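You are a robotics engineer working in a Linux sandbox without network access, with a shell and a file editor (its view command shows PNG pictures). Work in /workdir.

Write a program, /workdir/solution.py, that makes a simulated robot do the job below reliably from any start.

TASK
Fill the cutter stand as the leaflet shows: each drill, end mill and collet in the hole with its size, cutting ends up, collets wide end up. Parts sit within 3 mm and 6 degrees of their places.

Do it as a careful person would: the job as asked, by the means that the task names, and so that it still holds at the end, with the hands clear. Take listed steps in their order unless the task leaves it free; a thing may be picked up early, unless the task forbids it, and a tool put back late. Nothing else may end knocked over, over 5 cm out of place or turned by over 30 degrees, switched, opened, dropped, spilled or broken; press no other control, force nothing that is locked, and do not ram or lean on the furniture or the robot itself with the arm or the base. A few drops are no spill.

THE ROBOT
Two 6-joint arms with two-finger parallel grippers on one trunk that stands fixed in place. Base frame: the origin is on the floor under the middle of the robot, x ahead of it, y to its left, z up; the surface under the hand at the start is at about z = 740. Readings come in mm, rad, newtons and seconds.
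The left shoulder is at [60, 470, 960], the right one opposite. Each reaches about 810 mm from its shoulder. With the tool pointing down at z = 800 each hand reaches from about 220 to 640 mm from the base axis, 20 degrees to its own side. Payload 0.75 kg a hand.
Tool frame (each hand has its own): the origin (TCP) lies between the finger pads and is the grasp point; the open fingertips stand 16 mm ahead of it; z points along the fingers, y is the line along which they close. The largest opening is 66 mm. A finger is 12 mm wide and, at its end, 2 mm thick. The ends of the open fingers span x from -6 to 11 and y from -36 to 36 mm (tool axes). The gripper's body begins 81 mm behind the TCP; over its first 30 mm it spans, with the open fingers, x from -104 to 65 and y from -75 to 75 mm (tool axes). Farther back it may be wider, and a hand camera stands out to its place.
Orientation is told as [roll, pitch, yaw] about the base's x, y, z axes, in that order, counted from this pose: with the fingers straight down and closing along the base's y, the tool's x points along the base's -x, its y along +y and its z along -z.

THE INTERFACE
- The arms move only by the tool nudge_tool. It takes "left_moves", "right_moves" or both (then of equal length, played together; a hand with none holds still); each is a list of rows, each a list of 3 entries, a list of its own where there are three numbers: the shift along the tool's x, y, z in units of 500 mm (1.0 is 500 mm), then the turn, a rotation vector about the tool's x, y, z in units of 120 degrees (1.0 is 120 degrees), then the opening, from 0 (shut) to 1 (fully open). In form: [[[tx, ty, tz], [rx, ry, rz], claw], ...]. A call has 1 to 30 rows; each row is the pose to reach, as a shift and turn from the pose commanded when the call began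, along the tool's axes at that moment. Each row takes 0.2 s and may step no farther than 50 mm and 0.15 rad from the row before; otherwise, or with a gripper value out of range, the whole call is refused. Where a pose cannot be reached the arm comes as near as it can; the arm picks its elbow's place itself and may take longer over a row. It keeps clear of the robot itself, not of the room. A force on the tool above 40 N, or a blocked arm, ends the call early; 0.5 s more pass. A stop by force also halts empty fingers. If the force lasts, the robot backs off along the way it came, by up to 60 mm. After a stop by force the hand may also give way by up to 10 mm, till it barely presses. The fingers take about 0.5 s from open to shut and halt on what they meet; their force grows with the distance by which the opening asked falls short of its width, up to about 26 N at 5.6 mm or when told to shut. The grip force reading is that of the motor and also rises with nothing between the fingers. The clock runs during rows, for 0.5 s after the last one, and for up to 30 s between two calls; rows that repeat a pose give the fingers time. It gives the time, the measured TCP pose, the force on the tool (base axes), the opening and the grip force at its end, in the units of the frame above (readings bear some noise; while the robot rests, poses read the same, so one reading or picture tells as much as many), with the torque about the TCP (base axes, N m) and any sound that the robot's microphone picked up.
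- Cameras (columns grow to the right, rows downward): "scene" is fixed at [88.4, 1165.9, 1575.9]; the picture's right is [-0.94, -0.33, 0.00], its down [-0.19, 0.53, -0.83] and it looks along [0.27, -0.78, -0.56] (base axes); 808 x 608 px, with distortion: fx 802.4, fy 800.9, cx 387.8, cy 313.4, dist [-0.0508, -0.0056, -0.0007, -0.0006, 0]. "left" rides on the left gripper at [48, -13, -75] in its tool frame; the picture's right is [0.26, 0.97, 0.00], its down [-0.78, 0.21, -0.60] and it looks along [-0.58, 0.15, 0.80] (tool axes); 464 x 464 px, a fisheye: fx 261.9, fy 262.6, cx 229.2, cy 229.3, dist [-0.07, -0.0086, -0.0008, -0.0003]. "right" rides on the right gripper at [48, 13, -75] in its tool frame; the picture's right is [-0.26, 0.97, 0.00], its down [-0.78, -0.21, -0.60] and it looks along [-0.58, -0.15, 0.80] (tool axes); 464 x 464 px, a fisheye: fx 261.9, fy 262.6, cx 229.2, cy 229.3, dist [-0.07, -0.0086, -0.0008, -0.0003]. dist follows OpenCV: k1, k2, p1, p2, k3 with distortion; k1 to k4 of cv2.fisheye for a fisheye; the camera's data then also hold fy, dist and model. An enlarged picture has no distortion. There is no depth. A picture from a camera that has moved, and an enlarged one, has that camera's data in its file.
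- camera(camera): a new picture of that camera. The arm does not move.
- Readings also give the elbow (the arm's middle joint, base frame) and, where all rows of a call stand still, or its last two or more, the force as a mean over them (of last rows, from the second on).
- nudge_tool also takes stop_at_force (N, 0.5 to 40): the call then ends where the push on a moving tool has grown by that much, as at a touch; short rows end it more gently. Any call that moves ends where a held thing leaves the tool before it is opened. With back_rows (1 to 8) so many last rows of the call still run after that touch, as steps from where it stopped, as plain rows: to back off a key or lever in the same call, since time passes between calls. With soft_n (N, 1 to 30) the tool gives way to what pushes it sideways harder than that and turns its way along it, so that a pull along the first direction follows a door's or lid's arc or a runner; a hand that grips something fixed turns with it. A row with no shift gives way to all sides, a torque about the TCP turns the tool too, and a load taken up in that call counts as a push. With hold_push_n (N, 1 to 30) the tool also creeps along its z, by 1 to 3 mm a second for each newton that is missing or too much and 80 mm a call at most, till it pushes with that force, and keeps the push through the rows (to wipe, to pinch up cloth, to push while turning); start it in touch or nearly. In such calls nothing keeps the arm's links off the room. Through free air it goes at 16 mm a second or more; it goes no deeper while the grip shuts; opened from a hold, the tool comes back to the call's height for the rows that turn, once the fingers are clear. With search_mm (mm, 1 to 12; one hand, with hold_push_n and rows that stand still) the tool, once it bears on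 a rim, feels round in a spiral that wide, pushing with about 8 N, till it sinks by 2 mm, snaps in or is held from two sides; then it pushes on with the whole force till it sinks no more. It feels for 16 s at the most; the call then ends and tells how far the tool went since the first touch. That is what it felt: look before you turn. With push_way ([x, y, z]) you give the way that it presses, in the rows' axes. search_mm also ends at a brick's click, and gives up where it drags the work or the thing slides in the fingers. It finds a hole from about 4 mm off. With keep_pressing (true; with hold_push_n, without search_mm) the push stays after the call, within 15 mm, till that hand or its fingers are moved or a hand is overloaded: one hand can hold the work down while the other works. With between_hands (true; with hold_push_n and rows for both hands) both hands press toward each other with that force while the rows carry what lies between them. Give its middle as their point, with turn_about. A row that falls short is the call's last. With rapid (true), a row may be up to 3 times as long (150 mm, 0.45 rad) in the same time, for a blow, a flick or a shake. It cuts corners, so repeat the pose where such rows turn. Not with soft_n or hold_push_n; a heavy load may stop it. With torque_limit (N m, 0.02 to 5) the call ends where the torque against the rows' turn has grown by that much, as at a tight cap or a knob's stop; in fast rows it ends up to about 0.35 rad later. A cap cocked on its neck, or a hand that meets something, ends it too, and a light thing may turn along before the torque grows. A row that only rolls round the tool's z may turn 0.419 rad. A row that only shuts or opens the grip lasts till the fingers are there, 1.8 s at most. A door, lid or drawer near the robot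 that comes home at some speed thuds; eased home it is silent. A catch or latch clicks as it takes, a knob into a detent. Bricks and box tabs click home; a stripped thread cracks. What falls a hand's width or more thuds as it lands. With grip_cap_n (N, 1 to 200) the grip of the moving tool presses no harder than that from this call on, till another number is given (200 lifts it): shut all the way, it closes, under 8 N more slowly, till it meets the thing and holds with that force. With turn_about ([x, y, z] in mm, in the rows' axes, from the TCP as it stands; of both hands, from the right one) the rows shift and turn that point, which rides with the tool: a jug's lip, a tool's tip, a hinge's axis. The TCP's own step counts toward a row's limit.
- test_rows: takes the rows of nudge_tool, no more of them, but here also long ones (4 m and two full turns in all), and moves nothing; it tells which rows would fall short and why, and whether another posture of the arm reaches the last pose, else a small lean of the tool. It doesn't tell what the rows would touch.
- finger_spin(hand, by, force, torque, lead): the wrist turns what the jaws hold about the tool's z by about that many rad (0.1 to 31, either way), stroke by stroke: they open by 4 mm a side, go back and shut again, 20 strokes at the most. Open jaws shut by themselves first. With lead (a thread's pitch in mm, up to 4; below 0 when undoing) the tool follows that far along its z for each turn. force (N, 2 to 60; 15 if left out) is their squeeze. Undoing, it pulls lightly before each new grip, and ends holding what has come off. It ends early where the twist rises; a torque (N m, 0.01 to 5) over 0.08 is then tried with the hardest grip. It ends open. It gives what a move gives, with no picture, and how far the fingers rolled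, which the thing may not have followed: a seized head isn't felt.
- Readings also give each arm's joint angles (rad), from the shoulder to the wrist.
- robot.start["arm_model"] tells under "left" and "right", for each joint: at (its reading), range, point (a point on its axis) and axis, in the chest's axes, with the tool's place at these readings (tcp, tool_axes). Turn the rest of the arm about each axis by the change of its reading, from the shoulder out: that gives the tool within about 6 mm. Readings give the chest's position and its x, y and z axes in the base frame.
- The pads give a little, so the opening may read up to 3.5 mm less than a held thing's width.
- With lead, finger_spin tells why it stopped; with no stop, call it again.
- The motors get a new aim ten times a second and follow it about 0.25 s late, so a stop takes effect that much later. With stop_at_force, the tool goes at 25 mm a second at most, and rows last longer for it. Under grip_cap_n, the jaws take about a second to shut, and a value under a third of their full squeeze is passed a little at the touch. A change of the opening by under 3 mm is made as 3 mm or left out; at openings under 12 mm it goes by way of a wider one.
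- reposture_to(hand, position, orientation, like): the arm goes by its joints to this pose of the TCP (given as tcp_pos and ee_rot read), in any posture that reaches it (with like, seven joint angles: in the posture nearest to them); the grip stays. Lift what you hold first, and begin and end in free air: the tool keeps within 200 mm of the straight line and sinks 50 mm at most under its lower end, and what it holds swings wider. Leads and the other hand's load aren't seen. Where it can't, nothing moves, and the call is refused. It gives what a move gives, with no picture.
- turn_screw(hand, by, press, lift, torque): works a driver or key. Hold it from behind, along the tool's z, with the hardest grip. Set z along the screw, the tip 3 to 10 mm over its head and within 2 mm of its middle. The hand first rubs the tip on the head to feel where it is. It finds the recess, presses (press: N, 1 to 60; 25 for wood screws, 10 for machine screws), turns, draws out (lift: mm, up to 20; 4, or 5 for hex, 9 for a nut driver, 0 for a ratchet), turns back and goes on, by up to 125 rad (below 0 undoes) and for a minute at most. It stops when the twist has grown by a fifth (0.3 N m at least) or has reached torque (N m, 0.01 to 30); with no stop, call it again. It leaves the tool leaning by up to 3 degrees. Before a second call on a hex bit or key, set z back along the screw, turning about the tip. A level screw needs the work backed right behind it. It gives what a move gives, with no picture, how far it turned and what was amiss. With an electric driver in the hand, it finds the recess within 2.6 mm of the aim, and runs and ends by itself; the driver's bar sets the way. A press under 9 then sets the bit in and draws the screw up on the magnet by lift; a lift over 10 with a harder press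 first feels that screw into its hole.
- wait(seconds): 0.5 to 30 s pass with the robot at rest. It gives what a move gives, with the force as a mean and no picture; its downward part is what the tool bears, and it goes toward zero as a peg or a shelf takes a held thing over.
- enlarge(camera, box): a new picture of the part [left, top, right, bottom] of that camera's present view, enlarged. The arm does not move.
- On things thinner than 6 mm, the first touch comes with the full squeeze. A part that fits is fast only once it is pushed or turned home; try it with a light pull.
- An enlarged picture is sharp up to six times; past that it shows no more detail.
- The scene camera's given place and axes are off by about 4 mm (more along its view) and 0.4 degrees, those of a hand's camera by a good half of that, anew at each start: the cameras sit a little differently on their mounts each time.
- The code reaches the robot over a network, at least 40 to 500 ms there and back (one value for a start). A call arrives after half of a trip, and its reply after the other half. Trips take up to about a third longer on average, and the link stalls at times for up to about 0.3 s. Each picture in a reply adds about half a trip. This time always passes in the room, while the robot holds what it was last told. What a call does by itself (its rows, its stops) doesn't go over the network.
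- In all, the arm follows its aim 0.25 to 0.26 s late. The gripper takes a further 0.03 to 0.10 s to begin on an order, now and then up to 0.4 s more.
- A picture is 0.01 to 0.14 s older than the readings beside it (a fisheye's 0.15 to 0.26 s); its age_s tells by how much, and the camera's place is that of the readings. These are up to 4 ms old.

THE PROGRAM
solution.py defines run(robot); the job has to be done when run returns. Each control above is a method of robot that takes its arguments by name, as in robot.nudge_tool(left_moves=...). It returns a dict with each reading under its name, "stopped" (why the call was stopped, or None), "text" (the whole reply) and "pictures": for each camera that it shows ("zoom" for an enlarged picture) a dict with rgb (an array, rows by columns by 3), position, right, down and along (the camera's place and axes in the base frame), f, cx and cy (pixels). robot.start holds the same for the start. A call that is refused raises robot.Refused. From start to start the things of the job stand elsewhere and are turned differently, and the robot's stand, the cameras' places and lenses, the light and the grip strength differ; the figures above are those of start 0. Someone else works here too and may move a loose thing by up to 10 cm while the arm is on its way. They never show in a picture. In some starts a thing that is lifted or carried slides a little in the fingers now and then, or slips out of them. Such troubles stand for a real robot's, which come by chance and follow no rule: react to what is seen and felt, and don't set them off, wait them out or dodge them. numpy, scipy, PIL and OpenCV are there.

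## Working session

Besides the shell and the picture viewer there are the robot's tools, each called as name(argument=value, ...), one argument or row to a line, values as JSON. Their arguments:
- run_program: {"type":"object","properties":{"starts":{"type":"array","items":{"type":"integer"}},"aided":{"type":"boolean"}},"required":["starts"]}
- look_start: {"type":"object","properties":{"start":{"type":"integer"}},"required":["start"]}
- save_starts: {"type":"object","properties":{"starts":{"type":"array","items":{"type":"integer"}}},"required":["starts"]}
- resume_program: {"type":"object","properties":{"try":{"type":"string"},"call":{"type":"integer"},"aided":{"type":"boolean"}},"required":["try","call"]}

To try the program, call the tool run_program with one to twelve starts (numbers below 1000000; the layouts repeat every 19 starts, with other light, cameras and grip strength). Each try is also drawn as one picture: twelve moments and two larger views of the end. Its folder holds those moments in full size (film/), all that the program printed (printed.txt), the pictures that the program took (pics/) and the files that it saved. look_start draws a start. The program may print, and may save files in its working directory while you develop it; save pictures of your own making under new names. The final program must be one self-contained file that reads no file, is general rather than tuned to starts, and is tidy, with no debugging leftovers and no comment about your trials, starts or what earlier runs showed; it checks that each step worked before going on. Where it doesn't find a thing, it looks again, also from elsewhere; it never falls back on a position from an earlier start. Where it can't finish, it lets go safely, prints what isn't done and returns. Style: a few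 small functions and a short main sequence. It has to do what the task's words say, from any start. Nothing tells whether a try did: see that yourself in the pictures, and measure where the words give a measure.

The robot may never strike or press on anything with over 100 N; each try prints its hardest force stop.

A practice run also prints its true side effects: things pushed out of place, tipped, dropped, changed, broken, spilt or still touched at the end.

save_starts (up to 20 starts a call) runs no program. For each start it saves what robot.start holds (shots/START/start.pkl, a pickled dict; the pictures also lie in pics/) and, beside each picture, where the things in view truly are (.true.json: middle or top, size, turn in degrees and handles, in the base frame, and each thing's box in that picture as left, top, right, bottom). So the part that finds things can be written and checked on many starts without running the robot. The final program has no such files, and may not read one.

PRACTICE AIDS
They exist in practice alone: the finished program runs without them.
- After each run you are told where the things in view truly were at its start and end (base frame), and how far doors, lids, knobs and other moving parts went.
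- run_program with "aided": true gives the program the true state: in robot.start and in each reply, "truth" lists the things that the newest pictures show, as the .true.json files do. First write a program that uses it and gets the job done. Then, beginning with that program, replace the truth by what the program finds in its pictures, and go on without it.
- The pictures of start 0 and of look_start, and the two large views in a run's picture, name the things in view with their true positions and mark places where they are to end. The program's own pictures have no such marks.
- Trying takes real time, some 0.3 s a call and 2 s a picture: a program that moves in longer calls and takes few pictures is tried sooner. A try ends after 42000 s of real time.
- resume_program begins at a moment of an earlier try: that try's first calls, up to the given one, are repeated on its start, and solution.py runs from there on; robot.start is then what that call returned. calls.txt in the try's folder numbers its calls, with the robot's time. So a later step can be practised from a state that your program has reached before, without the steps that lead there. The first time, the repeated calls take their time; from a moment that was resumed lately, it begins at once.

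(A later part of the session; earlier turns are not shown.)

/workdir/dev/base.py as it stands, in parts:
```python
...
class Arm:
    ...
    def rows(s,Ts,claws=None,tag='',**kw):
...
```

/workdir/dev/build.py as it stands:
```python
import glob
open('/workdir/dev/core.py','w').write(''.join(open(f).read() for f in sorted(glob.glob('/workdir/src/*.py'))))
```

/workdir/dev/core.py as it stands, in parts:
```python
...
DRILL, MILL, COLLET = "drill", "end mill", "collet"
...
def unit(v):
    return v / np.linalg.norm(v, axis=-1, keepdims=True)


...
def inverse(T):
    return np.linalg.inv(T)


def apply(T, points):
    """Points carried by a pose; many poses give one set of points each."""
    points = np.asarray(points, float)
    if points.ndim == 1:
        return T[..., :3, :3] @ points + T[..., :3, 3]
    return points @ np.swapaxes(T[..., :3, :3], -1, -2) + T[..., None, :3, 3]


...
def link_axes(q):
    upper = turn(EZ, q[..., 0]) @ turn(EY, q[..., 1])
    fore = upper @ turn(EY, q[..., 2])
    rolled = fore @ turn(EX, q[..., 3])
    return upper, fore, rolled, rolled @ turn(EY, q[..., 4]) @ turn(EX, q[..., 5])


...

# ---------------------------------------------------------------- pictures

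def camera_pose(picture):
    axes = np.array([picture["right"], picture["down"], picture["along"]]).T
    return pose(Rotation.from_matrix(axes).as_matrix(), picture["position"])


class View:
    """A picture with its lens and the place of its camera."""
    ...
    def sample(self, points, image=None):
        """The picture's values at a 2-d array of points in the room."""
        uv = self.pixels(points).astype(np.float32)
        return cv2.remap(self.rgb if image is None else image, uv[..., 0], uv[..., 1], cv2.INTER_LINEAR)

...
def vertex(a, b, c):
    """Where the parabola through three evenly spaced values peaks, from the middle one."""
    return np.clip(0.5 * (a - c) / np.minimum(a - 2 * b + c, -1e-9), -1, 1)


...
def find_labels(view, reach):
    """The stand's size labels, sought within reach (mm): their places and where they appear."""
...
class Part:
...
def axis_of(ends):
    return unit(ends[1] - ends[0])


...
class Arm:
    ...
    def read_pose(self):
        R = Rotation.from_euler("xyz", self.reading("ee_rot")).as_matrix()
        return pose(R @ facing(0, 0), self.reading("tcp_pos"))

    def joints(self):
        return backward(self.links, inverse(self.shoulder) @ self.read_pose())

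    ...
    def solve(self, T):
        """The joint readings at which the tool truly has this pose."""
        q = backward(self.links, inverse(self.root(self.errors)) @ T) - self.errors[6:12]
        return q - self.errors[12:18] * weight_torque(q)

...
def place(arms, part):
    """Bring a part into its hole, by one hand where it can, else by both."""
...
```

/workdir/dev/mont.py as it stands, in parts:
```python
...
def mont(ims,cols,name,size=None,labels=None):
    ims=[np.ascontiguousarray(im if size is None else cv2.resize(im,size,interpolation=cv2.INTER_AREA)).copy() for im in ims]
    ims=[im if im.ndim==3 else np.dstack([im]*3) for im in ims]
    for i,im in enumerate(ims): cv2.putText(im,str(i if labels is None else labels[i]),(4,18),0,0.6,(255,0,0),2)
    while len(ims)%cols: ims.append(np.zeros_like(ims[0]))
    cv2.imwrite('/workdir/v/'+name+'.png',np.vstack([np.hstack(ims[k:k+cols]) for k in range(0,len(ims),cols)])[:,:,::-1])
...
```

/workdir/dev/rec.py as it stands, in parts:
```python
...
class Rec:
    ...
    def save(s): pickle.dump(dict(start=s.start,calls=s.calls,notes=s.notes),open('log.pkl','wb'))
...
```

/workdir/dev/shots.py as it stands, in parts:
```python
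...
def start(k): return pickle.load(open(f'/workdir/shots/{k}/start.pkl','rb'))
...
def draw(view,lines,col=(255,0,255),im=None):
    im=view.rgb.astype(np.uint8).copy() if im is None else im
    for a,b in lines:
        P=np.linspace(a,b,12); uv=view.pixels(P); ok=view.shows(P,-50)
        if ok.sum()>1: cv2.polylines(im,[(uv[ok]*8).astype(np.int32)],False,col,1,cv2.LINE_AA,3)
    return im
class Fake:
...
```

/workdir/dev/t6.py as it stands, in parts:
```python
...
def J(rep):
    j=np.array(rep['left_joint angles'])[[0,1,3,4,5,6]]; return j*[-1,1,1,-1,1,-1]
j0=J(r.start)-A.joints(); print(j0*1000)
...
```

```bash
cd /workdir && sed -n 1,22p runs/012_start2/out.txt | cut -c1-110; echo; sed -n 1,36p runs/012_start31/out.txt | cut -c1-110; echo; grep -B3 -A3 "10 mm end mill" runs/012_start7/out.txt | cut -c1-150; sed -n '/6 mm end mill/,$p' runs/012_start14/out.txt | head -14 | cut -c1-120
```

```text
[35] cal left 9 [ 0.3  -0.8  -1.43]
[71] cal right 9 [-1.8   0.72  0.32]
[96]   pre l 9 mm drill [-0.6   0.   -0.16] 90 
[105]   held l 9 mm drill tool [ 1.78 -0.35  2.98] dtilt -0.4 gap 7.8 labels True SLID
[107]    enter True [ 0.45  0.14 -7.25]
[112]   done l 9 mm drill [0.4 0.  0. ] 0 
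[118]   pre l 8 mm drill [-0.6   0.    0.54] 90 
[127]   held l 8 mm drill tool [ 1.6  -0.35  1.83] dtilt -0.6 gap 6.8 labels True 
[130]    enter False [-0.49  1.17  6.51]
[134]   held l 8 mm drill tool [ 0.2   0.   -0.22] dtilt 2.5 gap 6.8 labels True 
[137]    enter False [-1.14 -0.75  8.01]
[141]   held l 8 mm drill tool [0.64 0.71 0.16] dtilt 6.7 gap 6.8 labels True SLID
[144]    enter False [ 0.27 -0.7   9.17]
[148]   held l 8 mm drill tool [ 0.84  0.19 -0.7 ] dtilt 8.0 gap 6.8 labels True SLID
[151]    enter False [ 0.22 -1.11  8.81]
[155]   held l 8 mm drill tool [ 0.31 -0.31 -0.45] dtilt 8.8 gap 6.8 labels False SLID
[158]    enter False [ 0.17 -2.05  9.81]
[162]   held l 8 mm drill tool [ 0.03  0.58 -0.79] dtilt 10.9 gap 6.8 labels True SLID
[165]    enter False [ 0.96  0.37 10.12]
[169]   held l 8 mm drill tool [ 0.47  0.32 -0.56] dtilt 13.8 gap 6.8 labels True SLID
[172]    enter False [-0.64 -0.77 10.42]
[176]   held l 8 mm drill tool [ 0.76  0.28 -0.46] dtilt 15.9 gap 6.8 labels True SLID

[38] cal left 9 [ 0.29 -0.42  2.22]
[76] cal right 9 [-1.21  1.14  0.35]
[100]   pre l 9 mm drill [-0.6   0.   -0.16] 90 
[109]   held l 9 mm drill tool [-0.92 -0.39  0.47] dtilt -0.6 gap 7.7 labels True 
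[112]    enter False [-0.04 -0.28  2.19]
[116]   held l 9 mm drill tool [-1.02 -0.29  0.84] dtilt -0.0 gap 7.7 labels True 
[119]    enter False [0.47 0.34 9.13]
[123]   held l 9 mm drill tool [-1.55 -0.21  1.18] dtilt -0.3 gap 7.7 labels True 
[126]    enter False [-1.46  1.46  8.12]
[130]   held l 9 mm drill tool [0.76 0.17 0.03] dtilt -0.2 gap 7.7 labels True 
[133]    enter False [-1.09  1.12  8.57]
[137]   held l 9 mm drill tool [ 0.42  0.11 -0.53] dtilt -0.3 gap 7.7 labels True 
[140]    enter False [-0.67  0.79  6.57]
[144]   held l 9 mm drill tool [0.16 0.28 0.38] dtilt 0.9 gap 7.7 labels True 
[147]    enter False [-1.56  0.11  7.64]
[151]   held l 9 mm drill tool [0.34 0.6  0.17] dtilt 2.6 gap 7.7 labels True 
[153]    enter True [ 2.66  0.08 -4.07]
[158]   done l 9 mm drill [0.4 0.  0. ] 0 
[163]   pre l 8 mm drill [-0.6   0.    0.54] 90 
[172]   held l 8 mm drill tool [0.01 0.15 0.64] dtilt 0.5 gap 6.7 labels False 
[175]    enter False [ 0.96 -2.76  9.48]
[179]   held l 8 mm drill tool [-0.16  0.13  2.02] dtilt 3.8 gap 6.7 labels False 
[182]    enter False [ 0.26 -1.51  8.7 ]
[186]   held l 8 mm drill tool [-0.59  0.54 -0.2 ] dtilt 5.9 gap 6.7 labels False SLID
[189]    enter False [-0.21  1.3   8.31]
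[193]   held l 8 mm drill tool [ 0.22 -0.28 -0.54] dtilt 5.8 gap 6.7 labels False SLID
[196]    enter False [ 0.31 -2.96  9.78]
[200]   held l 8 mm drill tool [-0.5  -0.05  0.13] dtilt 7.8 gap 6.7 labels False SLID
[203]    enter False [ 0.98 -2.4  10.61]
[207]   held l 8 mm drill tool [-0.64  0.01  0.2 ] dtilt 7.8 gap 6.7 labels False SLID
[210]    enter False [-0.7  -0.23  8.72]
[214]   held l 8 mm drill tool [-0.07  0.39 -0.37] dtilt 7.7 gap 6.7 labels False SLID
[217]    enter False [ 1.76 -1.22 11.  ]
[221]   held l 8 mm drill tool [-0.57  0.09 -0.46] dtilt 8.8 gap 6.7 labels False SLID
[224]    enter False [ 1.34  0.67 10.31]
[224] TROUBLE 8 mm drill the 8 mm drill does not go into its hole 

[503]   held l 12 mm end mill tool [-0.28  1.42 -0.59] dtilt 0.8 gap 10.8 labels True 
[505]    enter True [ 0.34 -1.13 -6.74]
[510]   done l 12 mm end mill [0.4 0.  0. ] 0 
[516]   pre r 10 mm end mill [-0.6   0.    0.13] 90 
[525]   held r 10 mm end mill tool [-1.49  0.23  0.37] dtilt 0.3 gap 8.4 labels True 
[531]   offer l 10 mm end mill [-0.35  1.46 -0.6 ] 71 
[536] TROUBLE 10 mm end mill the fingers shut to 0.0 mm on the 10 mm end mill 
[543]   now {'name': 'ten millimetre end mill', 'centre': [391.0, -3.0, 902.0], 'size': [10.0, 10.0, 72.0], 'yaw': 5.0, 'tilt': 72, 'foot_top_z': [886
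[543] AGAIN the right arm finds no free way
[301]   pre r 16 mm end mill [-0.6   0.   -0.11] 90 
[310]   held r 16 mm end mill tool [-0.32  0.27 -0.82] dtilt -0.1 gap 15.4 labels True 
[316]   offer l 16 mm end mill [-1.26 -0.14  1.87] 91 
[328]   held l 16 mm end mill tool [ 1.72  1.02 -0.11] dtilt -0.0 gap 15.4 labels True 
[330]    enter True [-0.37  0.44 -8.27]
[335]   done l 16 mm end mill [0.4 0.  0.5] 0 
[341]   pre r 14 mm end mill [-0.6  0.   0.3] 90 
[349]   held r 14 mm end mill tool [-0.44  0.96  0.36] dtilt 0.3 gap 13.0 labels True 
[355]   offer l 14 mm end mill [-0.84  0.73  0.9 ] 81 
[367]   held l 14 mm end mill tool [ 1.16  2.43 -0.63] dtilt 1.9 gap 13.3 labels True 
[369]    enter True [ 1.41 -0.34 -7.38]
[374]   done l 14 mm end mill [0.4 0.  0. ] 0 
[380]   pre r 12 mm end mill [-0.6   0.   -0.28] 90 
[389]   held r 12 mm end mill tool [-2.46  0.15  1.74] dtilt -0.7 gap 11.1 labels True 
```

```bash
cd /workdir/dev && cat > t15.py <<'E'
from shots import *
import sys
def load(r): return pickle.load(open(f'/workdir/runs/{r}/log.pkl','rb'))
if __name__=='__main__':
    L=load('012_start5'); N=[n for n in L['notes'] if n['tag']=='held']
    seen=set(); ims=[]; lab=[]
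    for n in N:
        key=(n['part'],n['side'])
        if key in seen: continue
        seen.add(key); ims.append(n['pic']['rgb']); lab.append(f"{n['part'][0][:3]}{n['part'][1]}{n['side'][0]}")
    idx=[0,3,4,7,8,10,15,17,18,19,20,23]; print(lab)
    idx=[i for i in idx if i<len(ims)]
    mont([ims[i] for i in idx],4,'a',(400,400),[lab[i] for i in idx])
E
python3 t15.py
```

```text
['dri9l', 'dri8l', 'dri7l', 'dri6l', 'dri12l', 'dri11l', 'dri10l', 'end16r', 'end16l', 'end14r', 'end14l', 'end12r', 'end12l', 'end10r', 'end10l', 'end8r', 'end8l', 'end6r', 'end6l', 'col6r', 'col6l', 'col8r', 'col8l', 'col10l', 'col12r', 'col14l', 'col16r']
```

View /workdir/v/a.png

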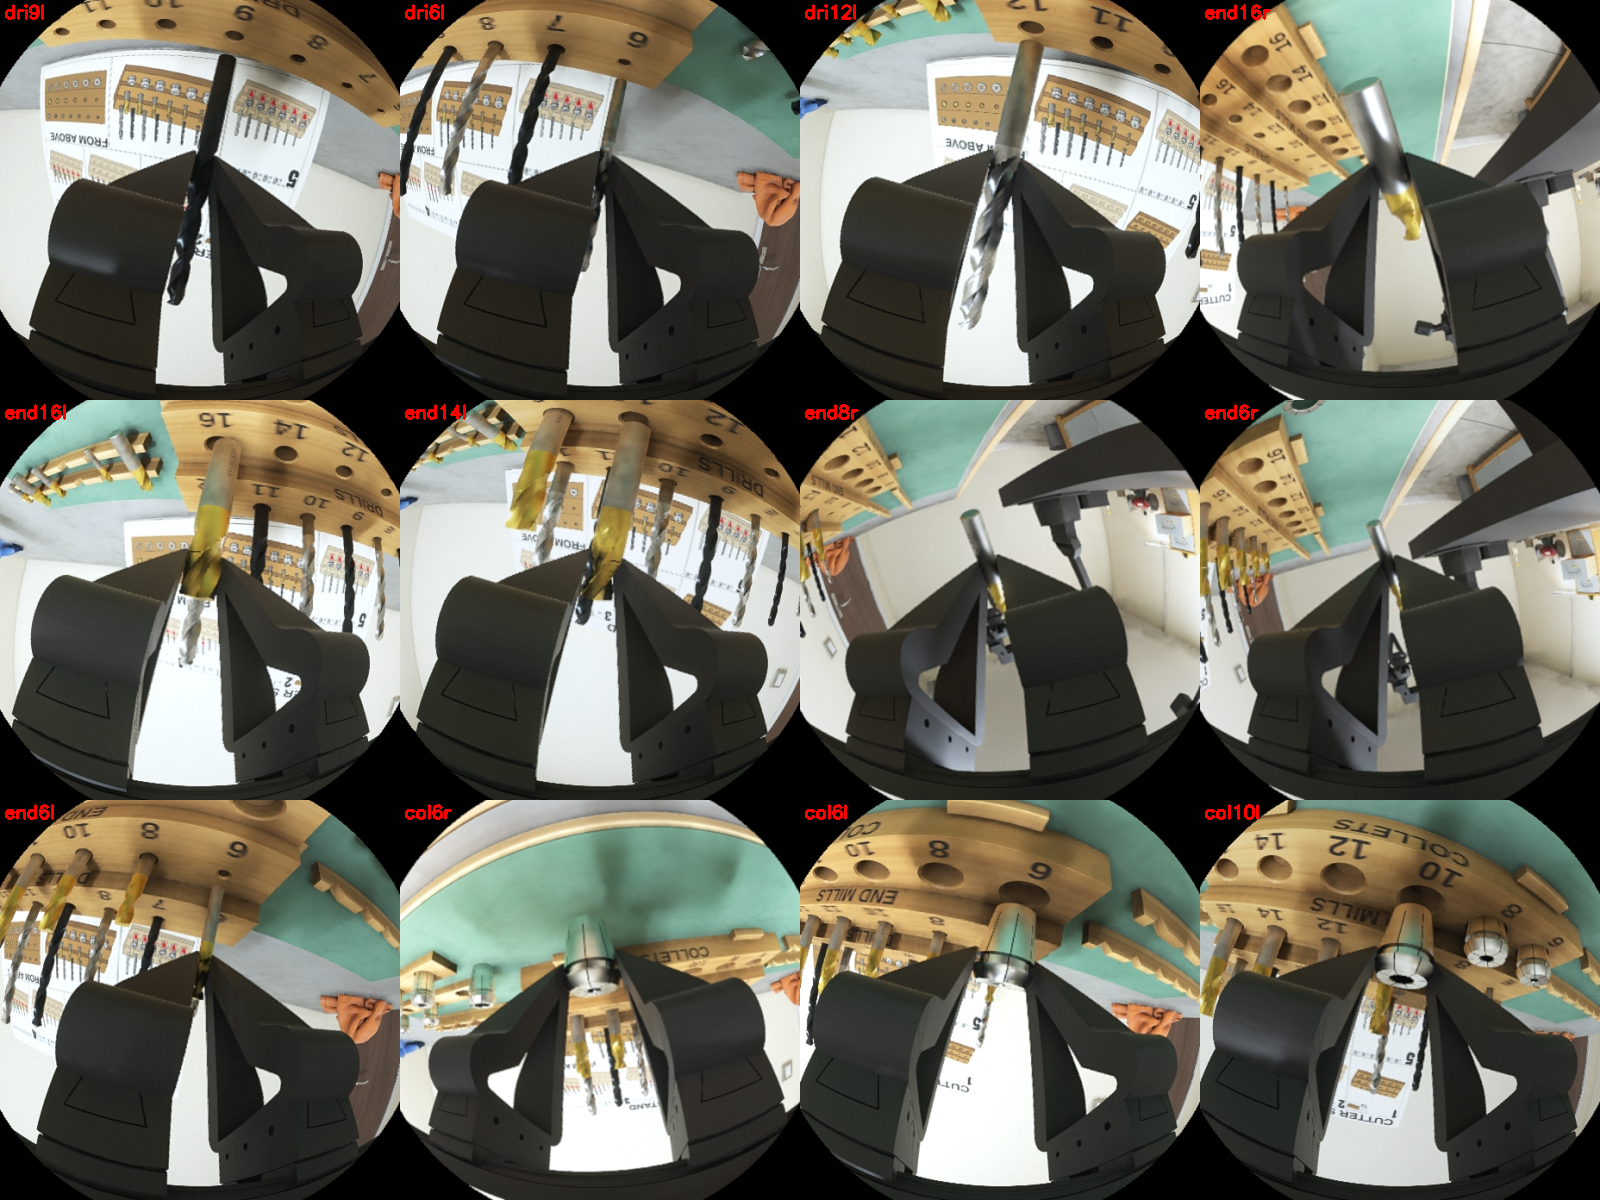

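```bash
cd /workdir/dev && cat > t16.py <<'E'
from t15 import *
ims=[];lab=[]
for r,keys in (('012_start5',[(DRILL,6),(DRILL,12),(MILL,14),(MILL,6)]),('012_start14',[(DRILL,8),(DRILL,11),(MILL,10),(MILL,6)]),('011_start1',[(DRILL,10),(MILL,16),(MILL,8),(COLLET,12)])):
    N=[n for n in load(r)['notes'] if n['tag']=='held']
    for k in keys:
        n=[n for n in N if n['part']==k and (n['side']=='left' or k[0]==COLLET)][0]; v=View(n['zoom'],n['zplace']); print(v.rgb.shape,v.focal,end=';')
        ims.append(n['zoom']['rgb']); lab.append(f'{k[0][:3]}{k[1]}')
mont(ims,4,'a',(380,380),lab)
E
python3 t16.py
```

```text
(464, 464, 3) [1015.8 1015.8];(464, 464, 3) [711.1 711.1];(464, 464, 3) [606.5 606.5];(464, 464, 3) [1102.5 1102.5];(464, 464, 3) [750.6 750.6];(464, 464, 3) [633.6 633.6];(464, 464, 3) [684.7 684.7];(464, 464, 3) [1058. 1058.];(464, 464, 3) [692.9 692.9];(464, 464, 3) [818. 818.];(464, 464, 3) [883.1 883.1];(464, 464, 3) [756.6 756.6];
```

View /workdir/v/a.png

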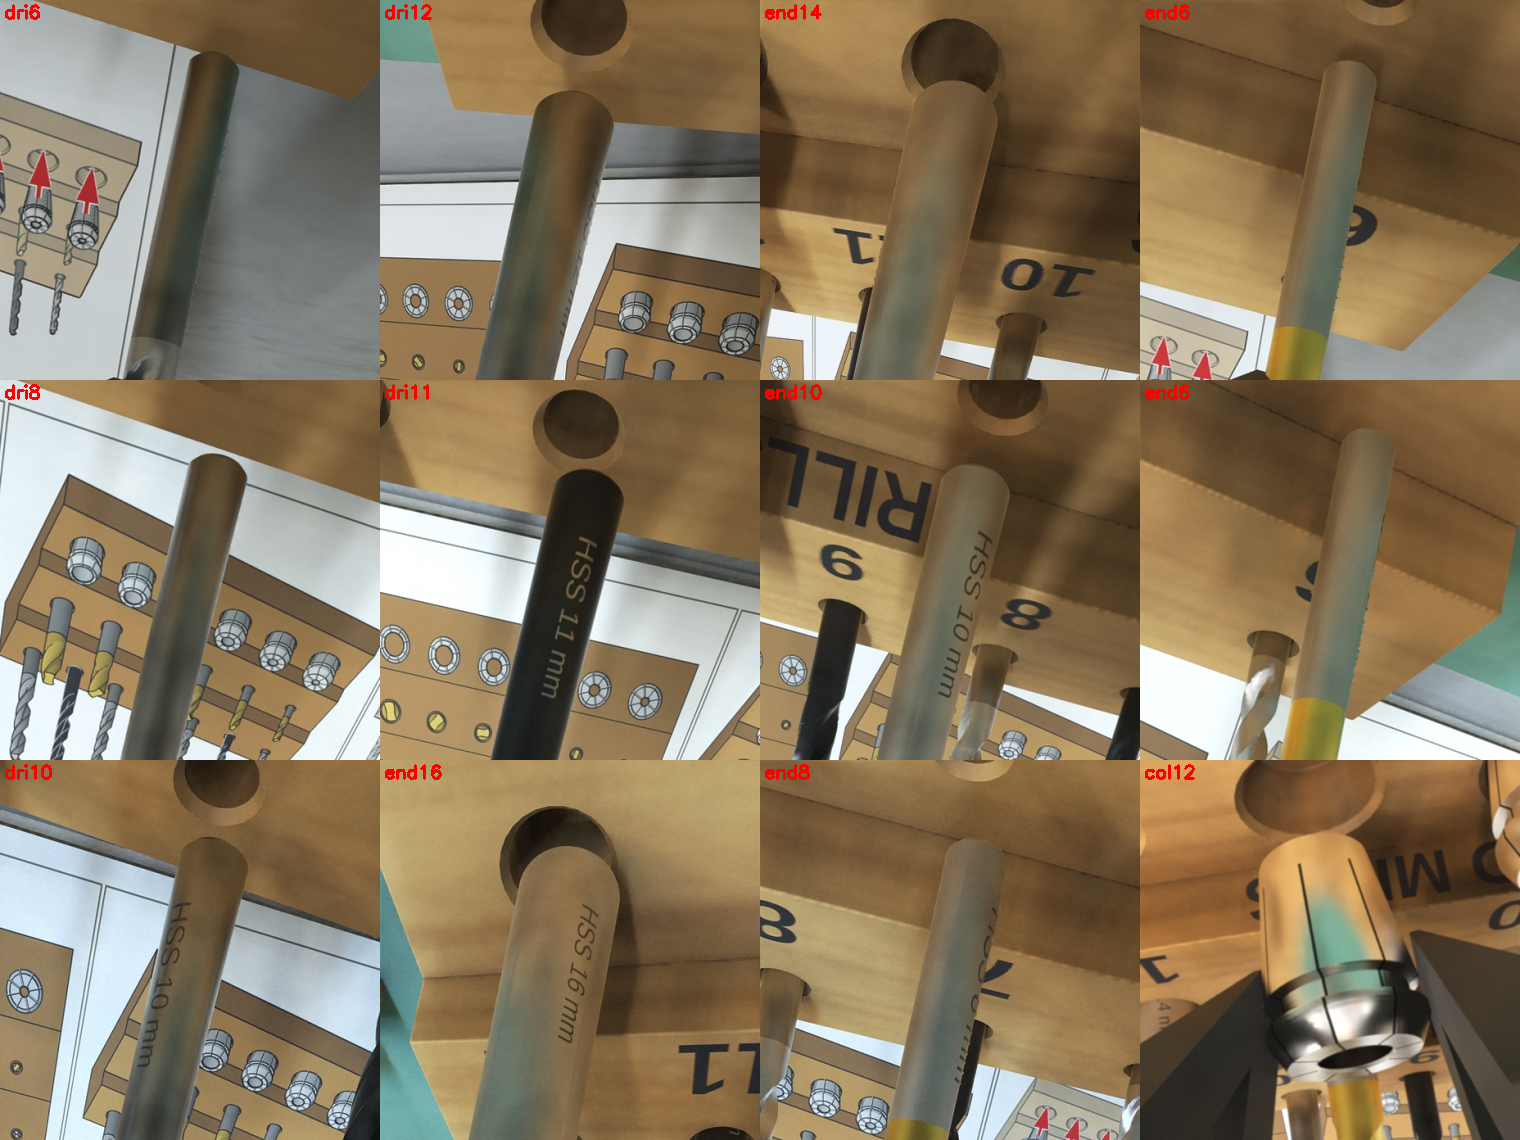

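```bash
cd /workdir/dev && cat > t17.py <<'E'
from t15 import *
np.set_printoptions(precision=2,suppress=True,linewidth=200)
def show(r,a,b,side):
    L=load(r)
    for i in range(a,b):
        n,kw,rep=L['calls'][i]
        if n!='nudge_tool' or side+'_moves' not in kw: continue
        m=kw[side+'_moves']; extra=[l for l in rep['text'].split('\n') if not l.startswith(('left_','right_','t:','chest'))]
        print(i,len(m),np.array(m[-1][0])*500,rep[side+'_tcp_pos'],np.array(rep[side+'_joint angles']),rep[side+'_wrist_force'],rep[side+'_finger_gap'],' '.join(extra)[:200])
    return L
L=show('012_start7',525,537,'left'); print(L['start']['arm_model']['left']['range'])
L=show('012_start14',625,654,'left'); print(); show('012_start14',705,722,'left')
E
python3 t17.py
```

```text
525 4 [-0.  0. -0.] [325.7, 472.3, 1050.0] [-0.01 -0.31  0.    1.93  0.    1.52  0.  ] [-0.2, 1.2, 0.6] 23.2 left joints allow a turn about the tool's z of: [2.967, -2.967]
526 30 [-126.24  -78.34   62.23] [453.8, 397.2, 989.9] [ 0.69  0.37  0.    1.97 -1.4   1.61 -1.32] [-0.3, 1.4, 2.7] 23.2 left joints allow a turn about the tool's z of: [1.571, -4.363]
527 25 [ -62.97  147.17 -325.8 ] [388.8, 92.0, 902.3] [ 1.14  0.81  0.    2.   -2.35  1.67 -2.22] [1.9, 0.8, 6.7] 23.2 left hand out of reach, approached as far as the arm can: row 19 (row 19: the arm would meet the robot's body; short by 15.0 mm and 0.052 rad) left joints allow a turn about the tool's z of: [0.698, -
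531 15 [32.41 -2.69  7.82] [388.7, 91.5, 902.3] [ 1.14  0.81  0.    2.   -2.35  1.67 -2.22] [2.1, 0.0, 8.7] 23.2 left hand out of reach, approached as far as the arm can: row 1 (row 1: the arm would meet the robot's body; short by 7.0 mm and 0.017 rad) left joints allow a turn about the tool's z of: [0.698, -5.2
532 22 [15.67 -2.22 19.38] [388.7, 91.5, 902.3] [ 1.14  0.81  0.    2.   -2.35  1.67 -2.22] [2.5, -0.7, 7.4] 23.2 left hand out of reach, approached as far as the arm can: row 1 (row 1: the arm would meet the robot's body; short by 19.0 mm and 0.087 rad) left joints allow a turn about the tool's z of: [0.698, -5.
533 4 [ 0. -0. -0.] [388.9, 91.9, 901.9] [ 1.14  0.81  0.    2.   -2.35  1.67 -2.22] [3.1, 1.4, 7.6] 0.0 left joints allow a turn about the tool's z of: [0.698, -5.236] the left forearm leant on something, up to 9 N
534 4 [ 0. -0. -0.] [389.0, 92.0, 901.8] [ 1.14  0.81  0.    2.   -2.35  1.67 -2.22] [2.7, 2.4, 7.9] 23.2 left joints allow a turn about the tool's z of: [0.698, -5.236] the left forearm leant on something, up to 8 N
535 12 [-13.54   5.79 -55.48] [388.8, 92.0, 901.7] [ 1.14  0.81  0.    2.   -2.35  1.67 -2.22] [2.7, 2.6, 7.0] 23.2 left hand out of reach, approached as far as the arm can: row 1 (row 1: the arm would meet the robot's body; short by 30.0 mm and 0.105 rad) left joints allow a turn about the tool's z of: [0.698, -5.
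[[-3.05433, 3.05433], [-1.81514, 1.22173], [0.0, 0.0], [0.03491, 3.10669], [-3.05433, 3.05433], [-1.8326, 2.19911], [-3.05433, 3.05433]]
627 4 [0. 0. 0.] [325.1, 377.7, 1040.9] [ 0.11 -0.12  0.    1.83 -2.82 -1.68  3.06] [-0.5, 0.2, -0.4] 39.0 left joints allow a turn about the tool's z of: [6.109, 0.0]
628 26 [-201.45 -438.6    16.35] [332.7, 355.1, 1048.1] [ 0.14 -0.1   0.    1.79 -2.75 -1.66  3.05] [-7.2, 3.1, -2.8] 39.0 left hand out of reach, approached as far as the arm can: row 4 (row 4: joint 6 at its end (1 is at the shoulder); short by 15.0 mm and 0.035 rad) left joints allow a turn about the tool's z of: [6.10
633 4 [ 0. -0.  0.] [333.2, 355.0, 1048.6] [ 0.14 -0.1   0.    1.79 -2.75 -1.66  3.06] [-5.6, 1.5, -2.0] 39.0 left joints allow a turn about the tool's z of: [6.109, 0.0]
634 30 [ 413.16 -348.34  -84.  ] [310.8, 378.0, 1045.2] [ 0.11 -0.07  0.    1.79 -2.8  -1.83  2.77] [-7.2, -1.3, -2.8] 39.0 left hand out of reach, approached as far as the arm can: row 3 (row 3: joint 5 at its end (1 is at the shoulder); short by 7.0 mm and 0.07 rad) left joints allow a turn about the tool's z of: [5.76, 
635 2 [-9.35  2.37 -1.48] [320.3, 377.8, 1043.9] [ 0.11 -0.04  0.    1.76 -2.81 -1.82  2.77] [-6.7, 1.5, -2.7] 39.0 left joints allow a turn about the tool's z of: [5.76, -0.175]
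639 30 [163.73 -85.48 -69.01] [324.6, 400.7, 1029.5] [ 0.11 -0.    0.    1.75 -2.93 -1.83  2.56] [-8.4, 1.5, -3.4] 39.0 left hand out of reach, approached as far as the arm can: row 3 (row 3: joint 5 at its end (1 is at the shoulder); short by 14.0 mm and 0.122 rad) left joints allow a turn about the tool's z of: [5.58
640 30 [ 177.58 -166.84  -24.86] [320.8, 398.8, 1030.4] [ 0.11 -0.01  0.    1.76 -2.92 -1.83  2.56] [10.5, -0.9, 1.8] 39.0 left hand out of reach, approached as far as the arm can: row 2 (row 2: joint 5 at its end (1 is at the shoulder); short by 10.0 mm and 0.017 rad) left joints allow a turn about the tool's z of: [5.58
641 30 [175.15 -27.99   4.94] [313.1, 398.9, 1030.8] [ 0.11 -0.04  0.    1.79 -2.92 -1.83  2.56] [8.3, -1.2, 1.6] 39.0 left hand out of reach, approached as far as the arm can: row 2 (row 2: joint 5 at its end (1 is at the shoulder); short by 8.0 mm and 0.017 rad) left joints allow a turn about the tool's z of: [5.585
642 7 [ 7.74 -3.71 -1.23] [306.9, 408.2, 1031.0] [ 0.08 -0.06  0.    1.82 -2.92 -1.83  2.53] [7.9, -2.5, 0.5] 39.0 left hand out of reach, approached as far as the arm can: row 4 (row 4: joint 5 at its end (1 is at the shoulder); short by 5.0 mm and 0.0 rad) left joints allow a turn about the tool's z of: [5.585, 
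643 30 [102.3   -0.38 -14.5 ] [296.3, 444.1, 1032.3] [ 0.04 -0.12  0.    1.86 -3.05 -1.82  2.04] [7.2, -2.0, 0.7] 39.0 left hand out of reach, approached as far as the arm can: row 17 (row 17: joint 4, 5 at its end (1 is at the shoulder); short by 3.0 mm and 0.0 rad) left joints allow a turn about the tool's z of: [5.
644 30 [146.44 -56.77 -22.52] [295.2, 444.9, 1032.4] [ 0.04 -0.12  0.    1.87 -3.05 -1.82  2.04] [8.5, -1.0, 0.9] 39.0 left hand out of reach, approached as far as the arm can: row 1 (row 1: joint 4, 5 at its end (1 is at the shoulder); short by 4.0 mm and 0.017 rad) left joints allow a turn about the tool's z of: [5.
645 30 [148.13  17.8  -17.01] [292.2, 448.2, 1031.2] [ 0.02 -0.13  0.    1.88 -3.06 -1.83  2.04] [7.3, -1.6, 0.8] 39.0 left hand out of reach, approached as far as the arm can: row 2 (row 2: joint 4, 5 at its end (1 is at the shoulder); short by 6.0 mm and 0.017 rad) left joints allow a turn about the tool's z of: [5.
646 30 [112.58  74.97 -21.03] [291.5, 451.1, 1030.4] [ 0.02 -0.13  0.    1.88 -3.06 -1.83  2.03] [7.7, -1.8, 1.3] 39.0 left hand out of reach, approached as far as the arm can: row 2 (row 2: joint 4, 5 at its end (1 is at the shoulder); short by 7.0 mm and 0.017 rad) left joints allow a turn about the tool's z of: [5.
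647 30 [ 53.53  90.22 -28.52] [291.8, 452.6, 1030.3] [ 0.01 -0.13  0.    1.88 -3.06 -1.83  2.03] [4.4, -1.0, -0.4] 39.0 left hand out of reach, approached as far as the arm can: row 2 (row 2: joint 4, 5 at its end (1 is at the shoulder); short by 6.0 mm and 0.017 rad) left joints allow a turn about the tool's z of: [5.
648 3 [ -0.7  -10.91   1.65] [288.5, 451.6, 1030.0] [ 0.01 -0.13  0.    1.89 -3.06 -1.83  2.03] [8.2, -1.0, 1.6] 39.0 left hand out of reach, approached as far as the arm can: row 3 (row 3: joint 4, 5 at its end (1 is at the shoulder); short by 6.0 mm and 0.017 rad) left joints allow a turn about the tool's z of: [5.
649 4 [0. 0. 0.] [288.3, 451.5, 1029.9] [ 0.01 -0.13  0.    1.89 -3.06 -1.83  2.03] [5.1, 0.1, 1.3] 0.0 left joints allow a turn about the tool's z of: [5.061, -0.873]
650 4 [0. 0. 0.] [288.3, 451.6, 1029.9] [ 0.01 -0.13  0.    1.89 -3.06 -1.83  2.03] [4.4, -0.3, -0.9] 39.0 left joints allow a turn about the tool's z of: [5.061, -0.873]
651 17 [-58.13 -63.79 -12.81] [273.1, 377.0, 1059.6] [ 0.06 -0.22  0.    1.92 -2.71 -1.82  1.47] [7.3, 1.4, 1.2] 39.0 left hand out of reach, approached as far as the arm can: row 17 (row 17: joint 5 at its end (1 is at the shoulder); short by 7.0 mm and 0.017 rad) left joints allow a turn about the tool's z of: [4.5

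705 4 [0. 0. 0.] [633.7, 395.2, 1326.4] [-0.03  0.16  0.    1.1  -2.19 -0.58  2.92] [1.2, 0.2, -0.2] 39.0 left joints allow a turn about the tool's z of: [5.934, 0.0]
706 30 [ 288.67 -261.45   -7.45] [594.7, 380.7, 1331.2] [ 0.13 -0.04  0.    1.42 -2.45 -0.16  3.02] [11.1, 5.3, -0.2] 39.0 left hand out of reach, approached as far as the arm can: row 11 (row 11: joint 6 at its end (1 is at the shoulder); short by 11.0 mm and 0.052 rad) left joints allow a turn about the tool's z of: [6.
707 17 [236.55  75.42  61.42] [652.3, 296.8, 1093.6] [ 0.32  0.33  0.    1.73  0.21 -0.53  1.33] [10.7, -2.7, -3.2] 39.0 left joints allow a turn about the tool's z of: [4.363, -1.745]
712 4 [0. 0. 0.] [651.5, 296.5, 1093.7] [ 0.32  0.32  0.    1.73  0.22 -0.53  1.32] [9.2, -0.7, -3.2] 39.0 left joints allow a turn about the tool's z of: [4.363, -1.745]
713 30 [ 38.81 120.31  36.06] [683.7, 257.9, 982.1] [ 0.44  0.62  0.    1.55  0.68 -0.63  0.98] [-8.7, 4.3, 3.3] 39.0 left joints allow a turn about the tool's z of: [4.014, -2.094]
714 30 [ -42.67   70.13 -140.71] [616.3, 349.0, 948.1] [ 0.56  1.16  0.    0.78  1.51 -1.83  1.57] [-13.7, 10.0, 4.1] 39.0 left hand out of reach, approached as far as the arm can: row 21 (row 21: joint 5 at its end (1 is at the shoulder); short by 8.0 mm and 0.07 rad) left joints allow a turn about the tool's z of: [4.53
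715 15 [  6.26   4.01 -20.5 ] [616.3, 348.8, 947.7] [ 0.56  1.16  0.    0.78  1.51 -1.83  1.58] [6.2, -3.3, 0.8] 39.0 left hand out of reach, approached as far as the arm can: row 1 (row 1: joint 5 at its end (1 is at the shoulder); short by 13.0 mm and 0.105 rad) left joints allow a turn about the tool's z of: [4.53
719 30 [ 33.53 -60.64 -66.43] [615.7, 351.2, 914.5] [ 0.56  1.2   0.    0.67  1.71 -1.81  1.03] [5.8, -4.0, -1.0] 39.0 left hand out of reach, approached as far as the arm can: row 10 (row 10: joint 2, 5 at its end (1 is at the shoulder); short by 6.0 mm and 0.052 rad) left joints allow a turn about the tool's z of: [
```

```bash
cd /workdir/dev && cat > t18.py <<'E'
from t15 import *
np.set_printoptions(precision=1,suppress=True,linewidth=200)
p=start(0)['pictures']['scene']; C=camera_pose(p)
def hit(uv,z):
    xy=cv2.undistortPoints(np.array([[uv]],float),np.array([[p['f'],0,p['cx']],[0,p['fy'],p['cy']],[0,0,1]]),np.array(p['dist']))[0,0]
    d=C[:3,:3]@np.append(xy,1); return C[:3,3]+d*(z-C[2,3])/d[2]
for z in (760,800,830,860): print(z,hit((481,577),z),hit((560,181),z),hit((799,184),z))
L=load('012_start7'); A=Arm(Fake(7),'left',[]); A.reply=L['calls'][533][2]; q=A.joints(); u,f,r,h=link_axes(q); s=A.shoulder[:3,3]
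print(q,A.links,'elbow',s+A.links[0]*u[:,0],'wrist',s+A.links[0]*u[:,0]+A.links[1]*f[:,0],A.read_pose())
L=load('012_start14')
for i,(n,kw,rep) in enumerate(L['calls']):
    if 'left_joint angles' in rep and rep['left_joint angles'][5]<0.2: print(i,n,rep['left_joint angles'],L['calls'][i-1][2].get('left_joint angles')); break
import re,collections,glob
for d in sorted(glob.glob('/workdir/runs/01[12]_*')):
    L=load(d.split('/')[-1]); c=collections.Counter()
    for i,(n,kw,rep) in enumerate(L['calls']):
        if n in('nudge_tool','wait'):
            for l in rep['text'].split('\n'):
                if not l.startswith(('left_','right_','t:','chest')) and 'joints allow' not in l: c[re.sub(r'[-\d.]+','#',l)[:110]]+=1
    print(d[-10:],dict(c))
E
python3 t18.py | cut -c1-900
```

```text
760 [188.1 540.9 760. ] [ 285.  -628.9  760. ] [-265.3 -814.1  760. ]
800 [183.2 571.6 800. ] [ 275.3 -540.9  800. ] [-247.9 -717.   800. ]
830 [179.5 594.6 830. ] [ 268.1 -474.9  830. ] [-234.9 -644.2  830. ]
860 [175.8 617.5 860. ] [ 260.9 -408.9  860. ] [-221.9 -571.4  860. ]
[-1.1 -0.6  1.8  2.4  1.7  2.2] [305.9 300.  199.7] elbow [ 167.9  235.  1123.3] wrist [207.8 148.  839. ] [[ -0.2   0.4   0.9 388.9]
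 [ -0.9   0.3  -0.3  91.9]
 [ -0.4  -0.9   0.3 901.9]
 [  0.    0.    0.    1. ]]
596 nudge_tool [0.428, 0.471, 0.0, 1.874, -1.967, -0.005, 1.944] None
011_start0 {'heard: thud': 1}
011_start1 {}
12_start14 {"left hand out of reach, approached as far as the arm can: row # (row #: the arm can't take that pose from this": 1, 'left hand out of reach, approached as far as the arm can: row # (row #: joint # at its end (# is at the should': 28, 'left hand out of reach, approached as far as the arm can: row # (row #: joint #, # at its end (# is at the sho': 8, 'left hand out of reach, approached as far as the arm can: row # (row #: the arm is stretched; short by # mm an': 1, 'stops so far: #, the hardest at # N': 29, 'stopped in row # (left hand): the force on the tool passed its limit at # N (the readings are from after the s': 4}
012_start2 {}
012_start3 {'left hand out of reach, approached as far as the arm can: row # (row #: joint #, # at its end (# is at the sho': 3, "left hand out of reach, approached as far as the arm can: row # (row #: the arm can't take that pose from this": 2}
12_start31 {}
012_start5 {}
012_start7 {"left hand out of reach, approached as far as the arm can: row # (row #: the arm would meet the robot's body; s": 4, 'the left forearm leant on something, up to # N': 9}
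```

```bash
cd /workdir && cat > src/45_outline.py <<'E'


# ---------------------------------------------------------------- a cutter in the fingers

def edge_strength(profiles, step):
    """How sharply the colour changes along each profile (rows by samples by colours), from 0 to 1."""
    slope = np.linalg.norm(np.gradient(profiles, axis=1), axis=2) / step
    return slope / (slope + 60)


def straight_edges(view, foot, axis, side, along, across):
    """The straight edges near a line: each as its offsets at the line's two ends, and its strength."""
    step = across[1] - across[0]
    fine = (along[:, None] + np.linspace(-0.3, 0.3, 5)).ravel()
    strip = view.sample(foot + fine[:, None, None] * axis + across[:, None] * side)
    strength = edge_strength(strip.reshape(len(along), 5, -1, 3).mean(1), step)
    share, slants = np.linspace(-0.5, 0.5, len(along)), np.arange(-3, 3.01, step)
    votes = np.mean([np.interp(across + s * slants[:, None], across, row, 0, 0) for s, row in zip(share, strength)], 0)
    peaks = np.argwhere(votes[1:-1, 1:-1] == cv2.dilate(votes, np.ones((9, 5)))[1:-1, 1:-1]) + 1
    edges = []
    for i, j in peaks[np.argsort(-votes[tuple(peaks.T)])[:12]]:
        middle = across[j] + step * vertex(*votes[i, j - 1:j + 2])
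        slant = slants[i] + step * vertex(*votes[i - 1:i + 2, j])
        edges.append((middle + slant * share[[0, -1]], votes[i, j]))
    return edges


def fit_axis(view, ends, radius, across, span):
    """The line of a shank whose ends are roughly known, from its two sides, and their weaker one's strength.

    It is sought farther in the plane of the pads than across it."""
    eye, foot, axis = view.place[:3, 3], ends[0], axis_of(ends)
    side, along = unit(np.cross(axis, eye - foot)), np.arange(*span, 1.0)
    frame = np.array([across, np.cross(axis, across)])
    spread = np.array([1.2, 4, 0.015, 0.12])

    def line(x):
        shift, lean = (x * spread).reshape(2, 2) @ frame
        return foot + span[1] * axis + shift, unit(axis + lean)

    def offsets(x):
        point, direction = line(x)
        normal = unit(np.cross(direction, eye - point))
        toward = np.cross(normal, direction)
        sine = radius / ((eye - point) @ toward)
        planes = [normal * np.sqrt(1 - sine**2) + sign * sine * toward for sign in (-1, 1)]
        return np.array([(eye - foot - a * axis) @ n / (side @ n) for n in planes for a in along[[0, -1]]])

    sides = [straight_edges(view, foot, axis, side, along, sign * radius + np.arange(-4, 4, 0.04)) for sign in (-1, 1)]
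    slopes = np.array([offsets(x) - offsets(-x) for x in np.eye(4) / 4]).T * 2
    gain = np.linalg.solve(slopes.T @ slopes + 0.02**2 * np.eye(4), slopes.T)
    pairs = [(np.append(a, b), min(s, t), s + t) for a, s in sides[0] for b, t in sides[1]]
    nominal = offsets(np.zeros(4))
    seen, strength, _ = max(pairs, key=lambda p: p[2] - 0.03 * ((gain @ (p[0] - nominal)) ** 2).sum())
    x = least_squares(lambda x: np.append((offsets(x) - seen) / 0.02, x), np.zeros(4)).x
    point, direction = line(x)
    return point - span[1] * direction, direction, strength, x


def fit_foot(view, foot, axis, radius):
    """How far along its axis a shank truly ends, and the strength of that edge."""
    eye, along = view.place[:3, 3], np.arange(-12, 12, 0.05)
    side = unit(np.cross(axis, eye - foot))
    outer = np.cross(side, axis) * np.sign((eye - foot) @ axis)
    angles = np.radians(np.linspace(-60, 60, 25))[:, None]
    rim = foot + (radius - 0.15) * (np.cos(angles) * outer + np.sin(angles) * side)
    strength = edge_strength(view.sample(rim[:, None] + along[:, None] * axis), 0.035).mean(0)
    best = (strength - 0.0006 * along**2).argmax()
    return along[best], strength[best]
E
python3 dev/build.py; cat > dev/t19.py <<'E'
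from t15 import *
import sys
np.set_printoptions(precision=2,suppress=True,linewidth=200)
def held_notes():
    import os
    f='/workdir/dev/held.pkl'
    if os.path.exists(f): return pickle.load(open(f,'rb'))
    out=[]
    for r in ('011_start0','011_start1','012_start2','012_start3','012_start5','012_start7','012_start14','012_start31'):
        for n in load(r)['notes']:
            if n['tag']=='held' and n['part'][0]!=COLLET:
                n['run']=r; n.pop('truth'); n['S']=n['S']+(r.startswith('011'))*np.array([.6,0,0]); out.append(n)
    pickle.dump(out,open(f,'wb')); return out
def relabel(n):
    v=View(n['pic'],n['place']); pl,se=find_labels(v,3)
    return (se-pl).mean(0) if len(pl)>1 else None
def outline(view,foot,axis,r,L):
    eye=view.place[:3,3]; nrm=unit(np.cross(axis,eye-foot)); tw=np.cross(nrm,axis); s=r/((eye-foot)@tw); c=np.sqrt(1-s*s)
    ls=[(foot+r*(sg*c*nrm+s*tw),foot+r*(sg*c*nrm+s*tw)+L*axis) for sg in(-1,1)]
    a=np.linspace(0,2*np.pi,25)[:,None]; P=foot+r*(np.cos(a)*nrm+np.sin(a)*tw)
    return ls+list(zip(P[:-1:2],P[1::2]))
if __name__=='__main__':
    N=held_notes(); rows=[]; ims=[]; lab=[]
    for i,n in enumerate(N):
        p=Part(*n['part']); z=View(n['zoom'],n['zplace']); T=z.place@inverse(n['eye']); e=apply(T,n['grasp'])
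        reach=(T[:3,3]-e[0])@axis_of(e); span=(3,min(30,reach-9))
        foot,ax,s,x=fit_axis(z,e,p.radius,T[:3,1],span); d,fs=fit_foot(z,foot,ax,p.radius); foot=foot+d*ax
        t=n['true']; sh=relabel(n)
        if t and sh is not None:
            err=(foot+p.length/2*ax-sh-(np.array(t['centre'])-n['S']))@T[:3,:3]; dt=np.degrees(np.arccos(ax[2]))-t['tilt']
            look=unit(np.cross(ax,T[:3,1])); E=foot+p.length/2*ax-sh-(np.array(t['centre'])-n['S'])
            rows.append((i,p.size,p.kind==DRILL,n['side']=='left',E@T[:3,1],E@look,E@ax,dt,s,fs,*x))
        ims.append(draw(z,outline(z,foot,ax,p.radius,span[1]))); lab.append(i)
    R=np.array(rows); np.save('/tmp/R.npy',R); pickle.dump(ims,open('/tmp/ims.pkl','wb'))
    print(len(N),len(R))
    for k in (1,0):
        for d in range(6,17):
            m=(R[:,1]==d)&(R[:,2]==k)&(R[:,3]==1)
            if m.sum(): print(k,d,m.sum(),'med',np.median(R[m,4:10],0),'mad',1.48*np.median(np.abs(R[m,4:8]-np.median(R[m,4:8],0)),0))
    m=R[:,3]==0; print('right',np.median(R[m,4:10],0),R[m,4:8].std(0))
    print(R[(np.abs(R[:,4:7]).max(1)>3)][:40])
E
cd dev; time python3 t19.py
```

```text
247 170
1 6 6 med [ 0.33  0.41 -0.56  0.27  0.84  0.9 ] mad [0.4  1.01 1.14 0.7 ]
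1 7 13 med [ 0.31 -0.64 -0.57  0.11  0.91  0.91] mad [0.27 1.09 0.26 1.18]
1 8 21 med [ 0.08 -1.08 -0.11  0.73  0.82  0.8 ] mad [0.45 2.86 0.51 1.97]
1 9 33 med [ 0.3  -2.4  -0.62  1.75  0.9   0.93] mad [0.35 2.42 0.35 1.36]
1 10 3 med [-0.51  1.73 -0.36  1.01  0.79  0.78] mad [0.2  2.05 0.21 0.55]
0 6 22 med [0.13 1.33 0.94 0.25 0.76 0.83] mad [0.32 0.85 0.4  1.56]
0 8 4 med [-0.23  1.54  0.9   0.74  0.73  0.73] mad [0.31 0.39 0.85 0.31]
0 10 12 med [0.1  0.47 0.58 1.62 0.75 0.77] mad [0.56 1.18 0.39 1.59]
0 12 7 med [0.12 0.5  0.93 0.89 0.71 0.76] mad [0.11 0.87 0.35 1.17]
0 14 3 med [ 0.13  0.57  0.51 -0.25  0.66  0.78] mad [0.1  0.29 0.37 0.22]
0 16 18 med [0.06 0.58 1.04 0.53 0.7  0.85] mad [0.51 0.66 0.4  0.72]
right [ 0.39  0.88 -0.76 -0.14  0.78  0.86] [0.58 1.37 1.3  2.11]
[[  0.     9.     1.     1.     0.3   -4.46  -0.64   1.21   0.89   0.94  -0.04  -0.53   0.3   -0.36]
 [  8.     9.     1.     1.     0.4   -3.79   0.81   3.63   0.92   0.96   0.82  -0.46   1.1   -0.49]
 [ 10.     9.     1.     1.     0.13  -3.97   0.06   2.31   0.91   0.96   0.83  -0.47   1.08  -0.44]
 [ 11.     9.     1.     1.     0.6   -4.29  -0.49   2.57   0.91   0.96   0.85  -0.59   1.2   -0.52]
 [ 12.     9.     1.     1.     0.77  -3.1   -0.56   2.33   0.91   0.96   0.82  -0.5    1.09  -0.45]
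 [ 14.     7.     1.     1.     0.31  -3.91  -0.34   3.51   0.93   0.95   0.99  -0.64   0.72  -0.57]
 [ 39.     6.     0.     0.     0.66   3.86  -0.61  -6.67   0.67   0.77   1.1    0.76   2.13   0.94]
 [ 45.     8.     1.     1.     0.62  -3.21  -0.16   2.09   0.81   0.81   0.38   0.74  -0.23  -1.48]
 [ 52.     8.     1.     1.    -0.73   6.93   0.17 -11.58   0.73   0.67  -0.05   3.26  -1.53  -1.35]
 [ 55.     8.     1.     1.    -3.28 -19.36   1.27  -9.12   0.42   0.66  -2.17  -2.81  -2.41  -2.15]
 [ 56.     8.     1.     1.    -4.38  -8.36  -5.13 -20.1    0.42   0.61  -2.53  -1.91  -4.27   0.27]
 [ 57.     8.     1.     1.    -0.78   4.68   0.53  -9.21   0.52   0.6    0.17   3.22  -1.24  -2.32]
 [ 79.    16.     0.     0.     2.22   3.02   0.41  -0.17   0.9    0.95   0.8    0.22   0.19   0.07]
 [ 83.    14.     0.     0.    -0.13   0.07  -5.84   1.9    0.69   0.86   0.71   0.46  -0.18  -0.38]
 [107.     9.     1.     1.     0.09  -3.14   0.09   2.47   0.91   0.93   0.05  -0.6    0.58  -0.33]
 [158.     8.     1.     1.     0.21  -3.24   0.92   4.41   0.81   0.79   1.    -0.38   0.39  -0.71]
 [202.    10.     1.     1.    -0.64   3.12   0.79   1.01   0.79   0.83   0.97   0.18  -0.32   0.38]
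 [224.     9.     1.     1.     0.4   -4.25  -1.9    1.22   0.88   0.92   0.67  -0.8    0.34  -0.23]
 [225.     9.     1.     1.     1.31  -5.19  -0.86   3.52   0.87   0.6    0.65  -0.93   0.81  -0.58]
 [226.     9.     1.     1.     1.18  -4.6   -1.91   3.11   0.88   0.93   0.61  -0.94   0.6   -0.42]
 [227.     9.     1.     1.     0.82  -4.04  -1.45   2.45   0.88   0.92   0.72  -0.39   0.49  -0.34]
 [228.     9.     1.     1.     0.91  -4.29  -1.91   2.67   0.88   0.92   0.72  -0.42   0.52  -0.36]
 [229.     9.     1.     1.     0.42  -3.09  -1.73   2.02   0.89   0.93   0.9   -0.27  -0.08  -0.44]
 [230.     9.     1.     1.     0.51  -4.34  -0.65   2.99   0.87   0.75   0.98  -0.2   -0.08  -0.84]]
real	0m6.844s
user	0m6.082s
sys	0m0.915s
```

```bash
cd /workdir/dev && cat > t20.py <<'E'
from t19 import *
ims=pickle.load(open('/tmp/ims.pkl','rb')); idx=[int(a) for a in sys.argv[1:]]
mont([ims[i] for i in idx],3,'a',None,idx)
E
python3 t20.py 0 8 14 224 39 52
```

```text
(no output)
```

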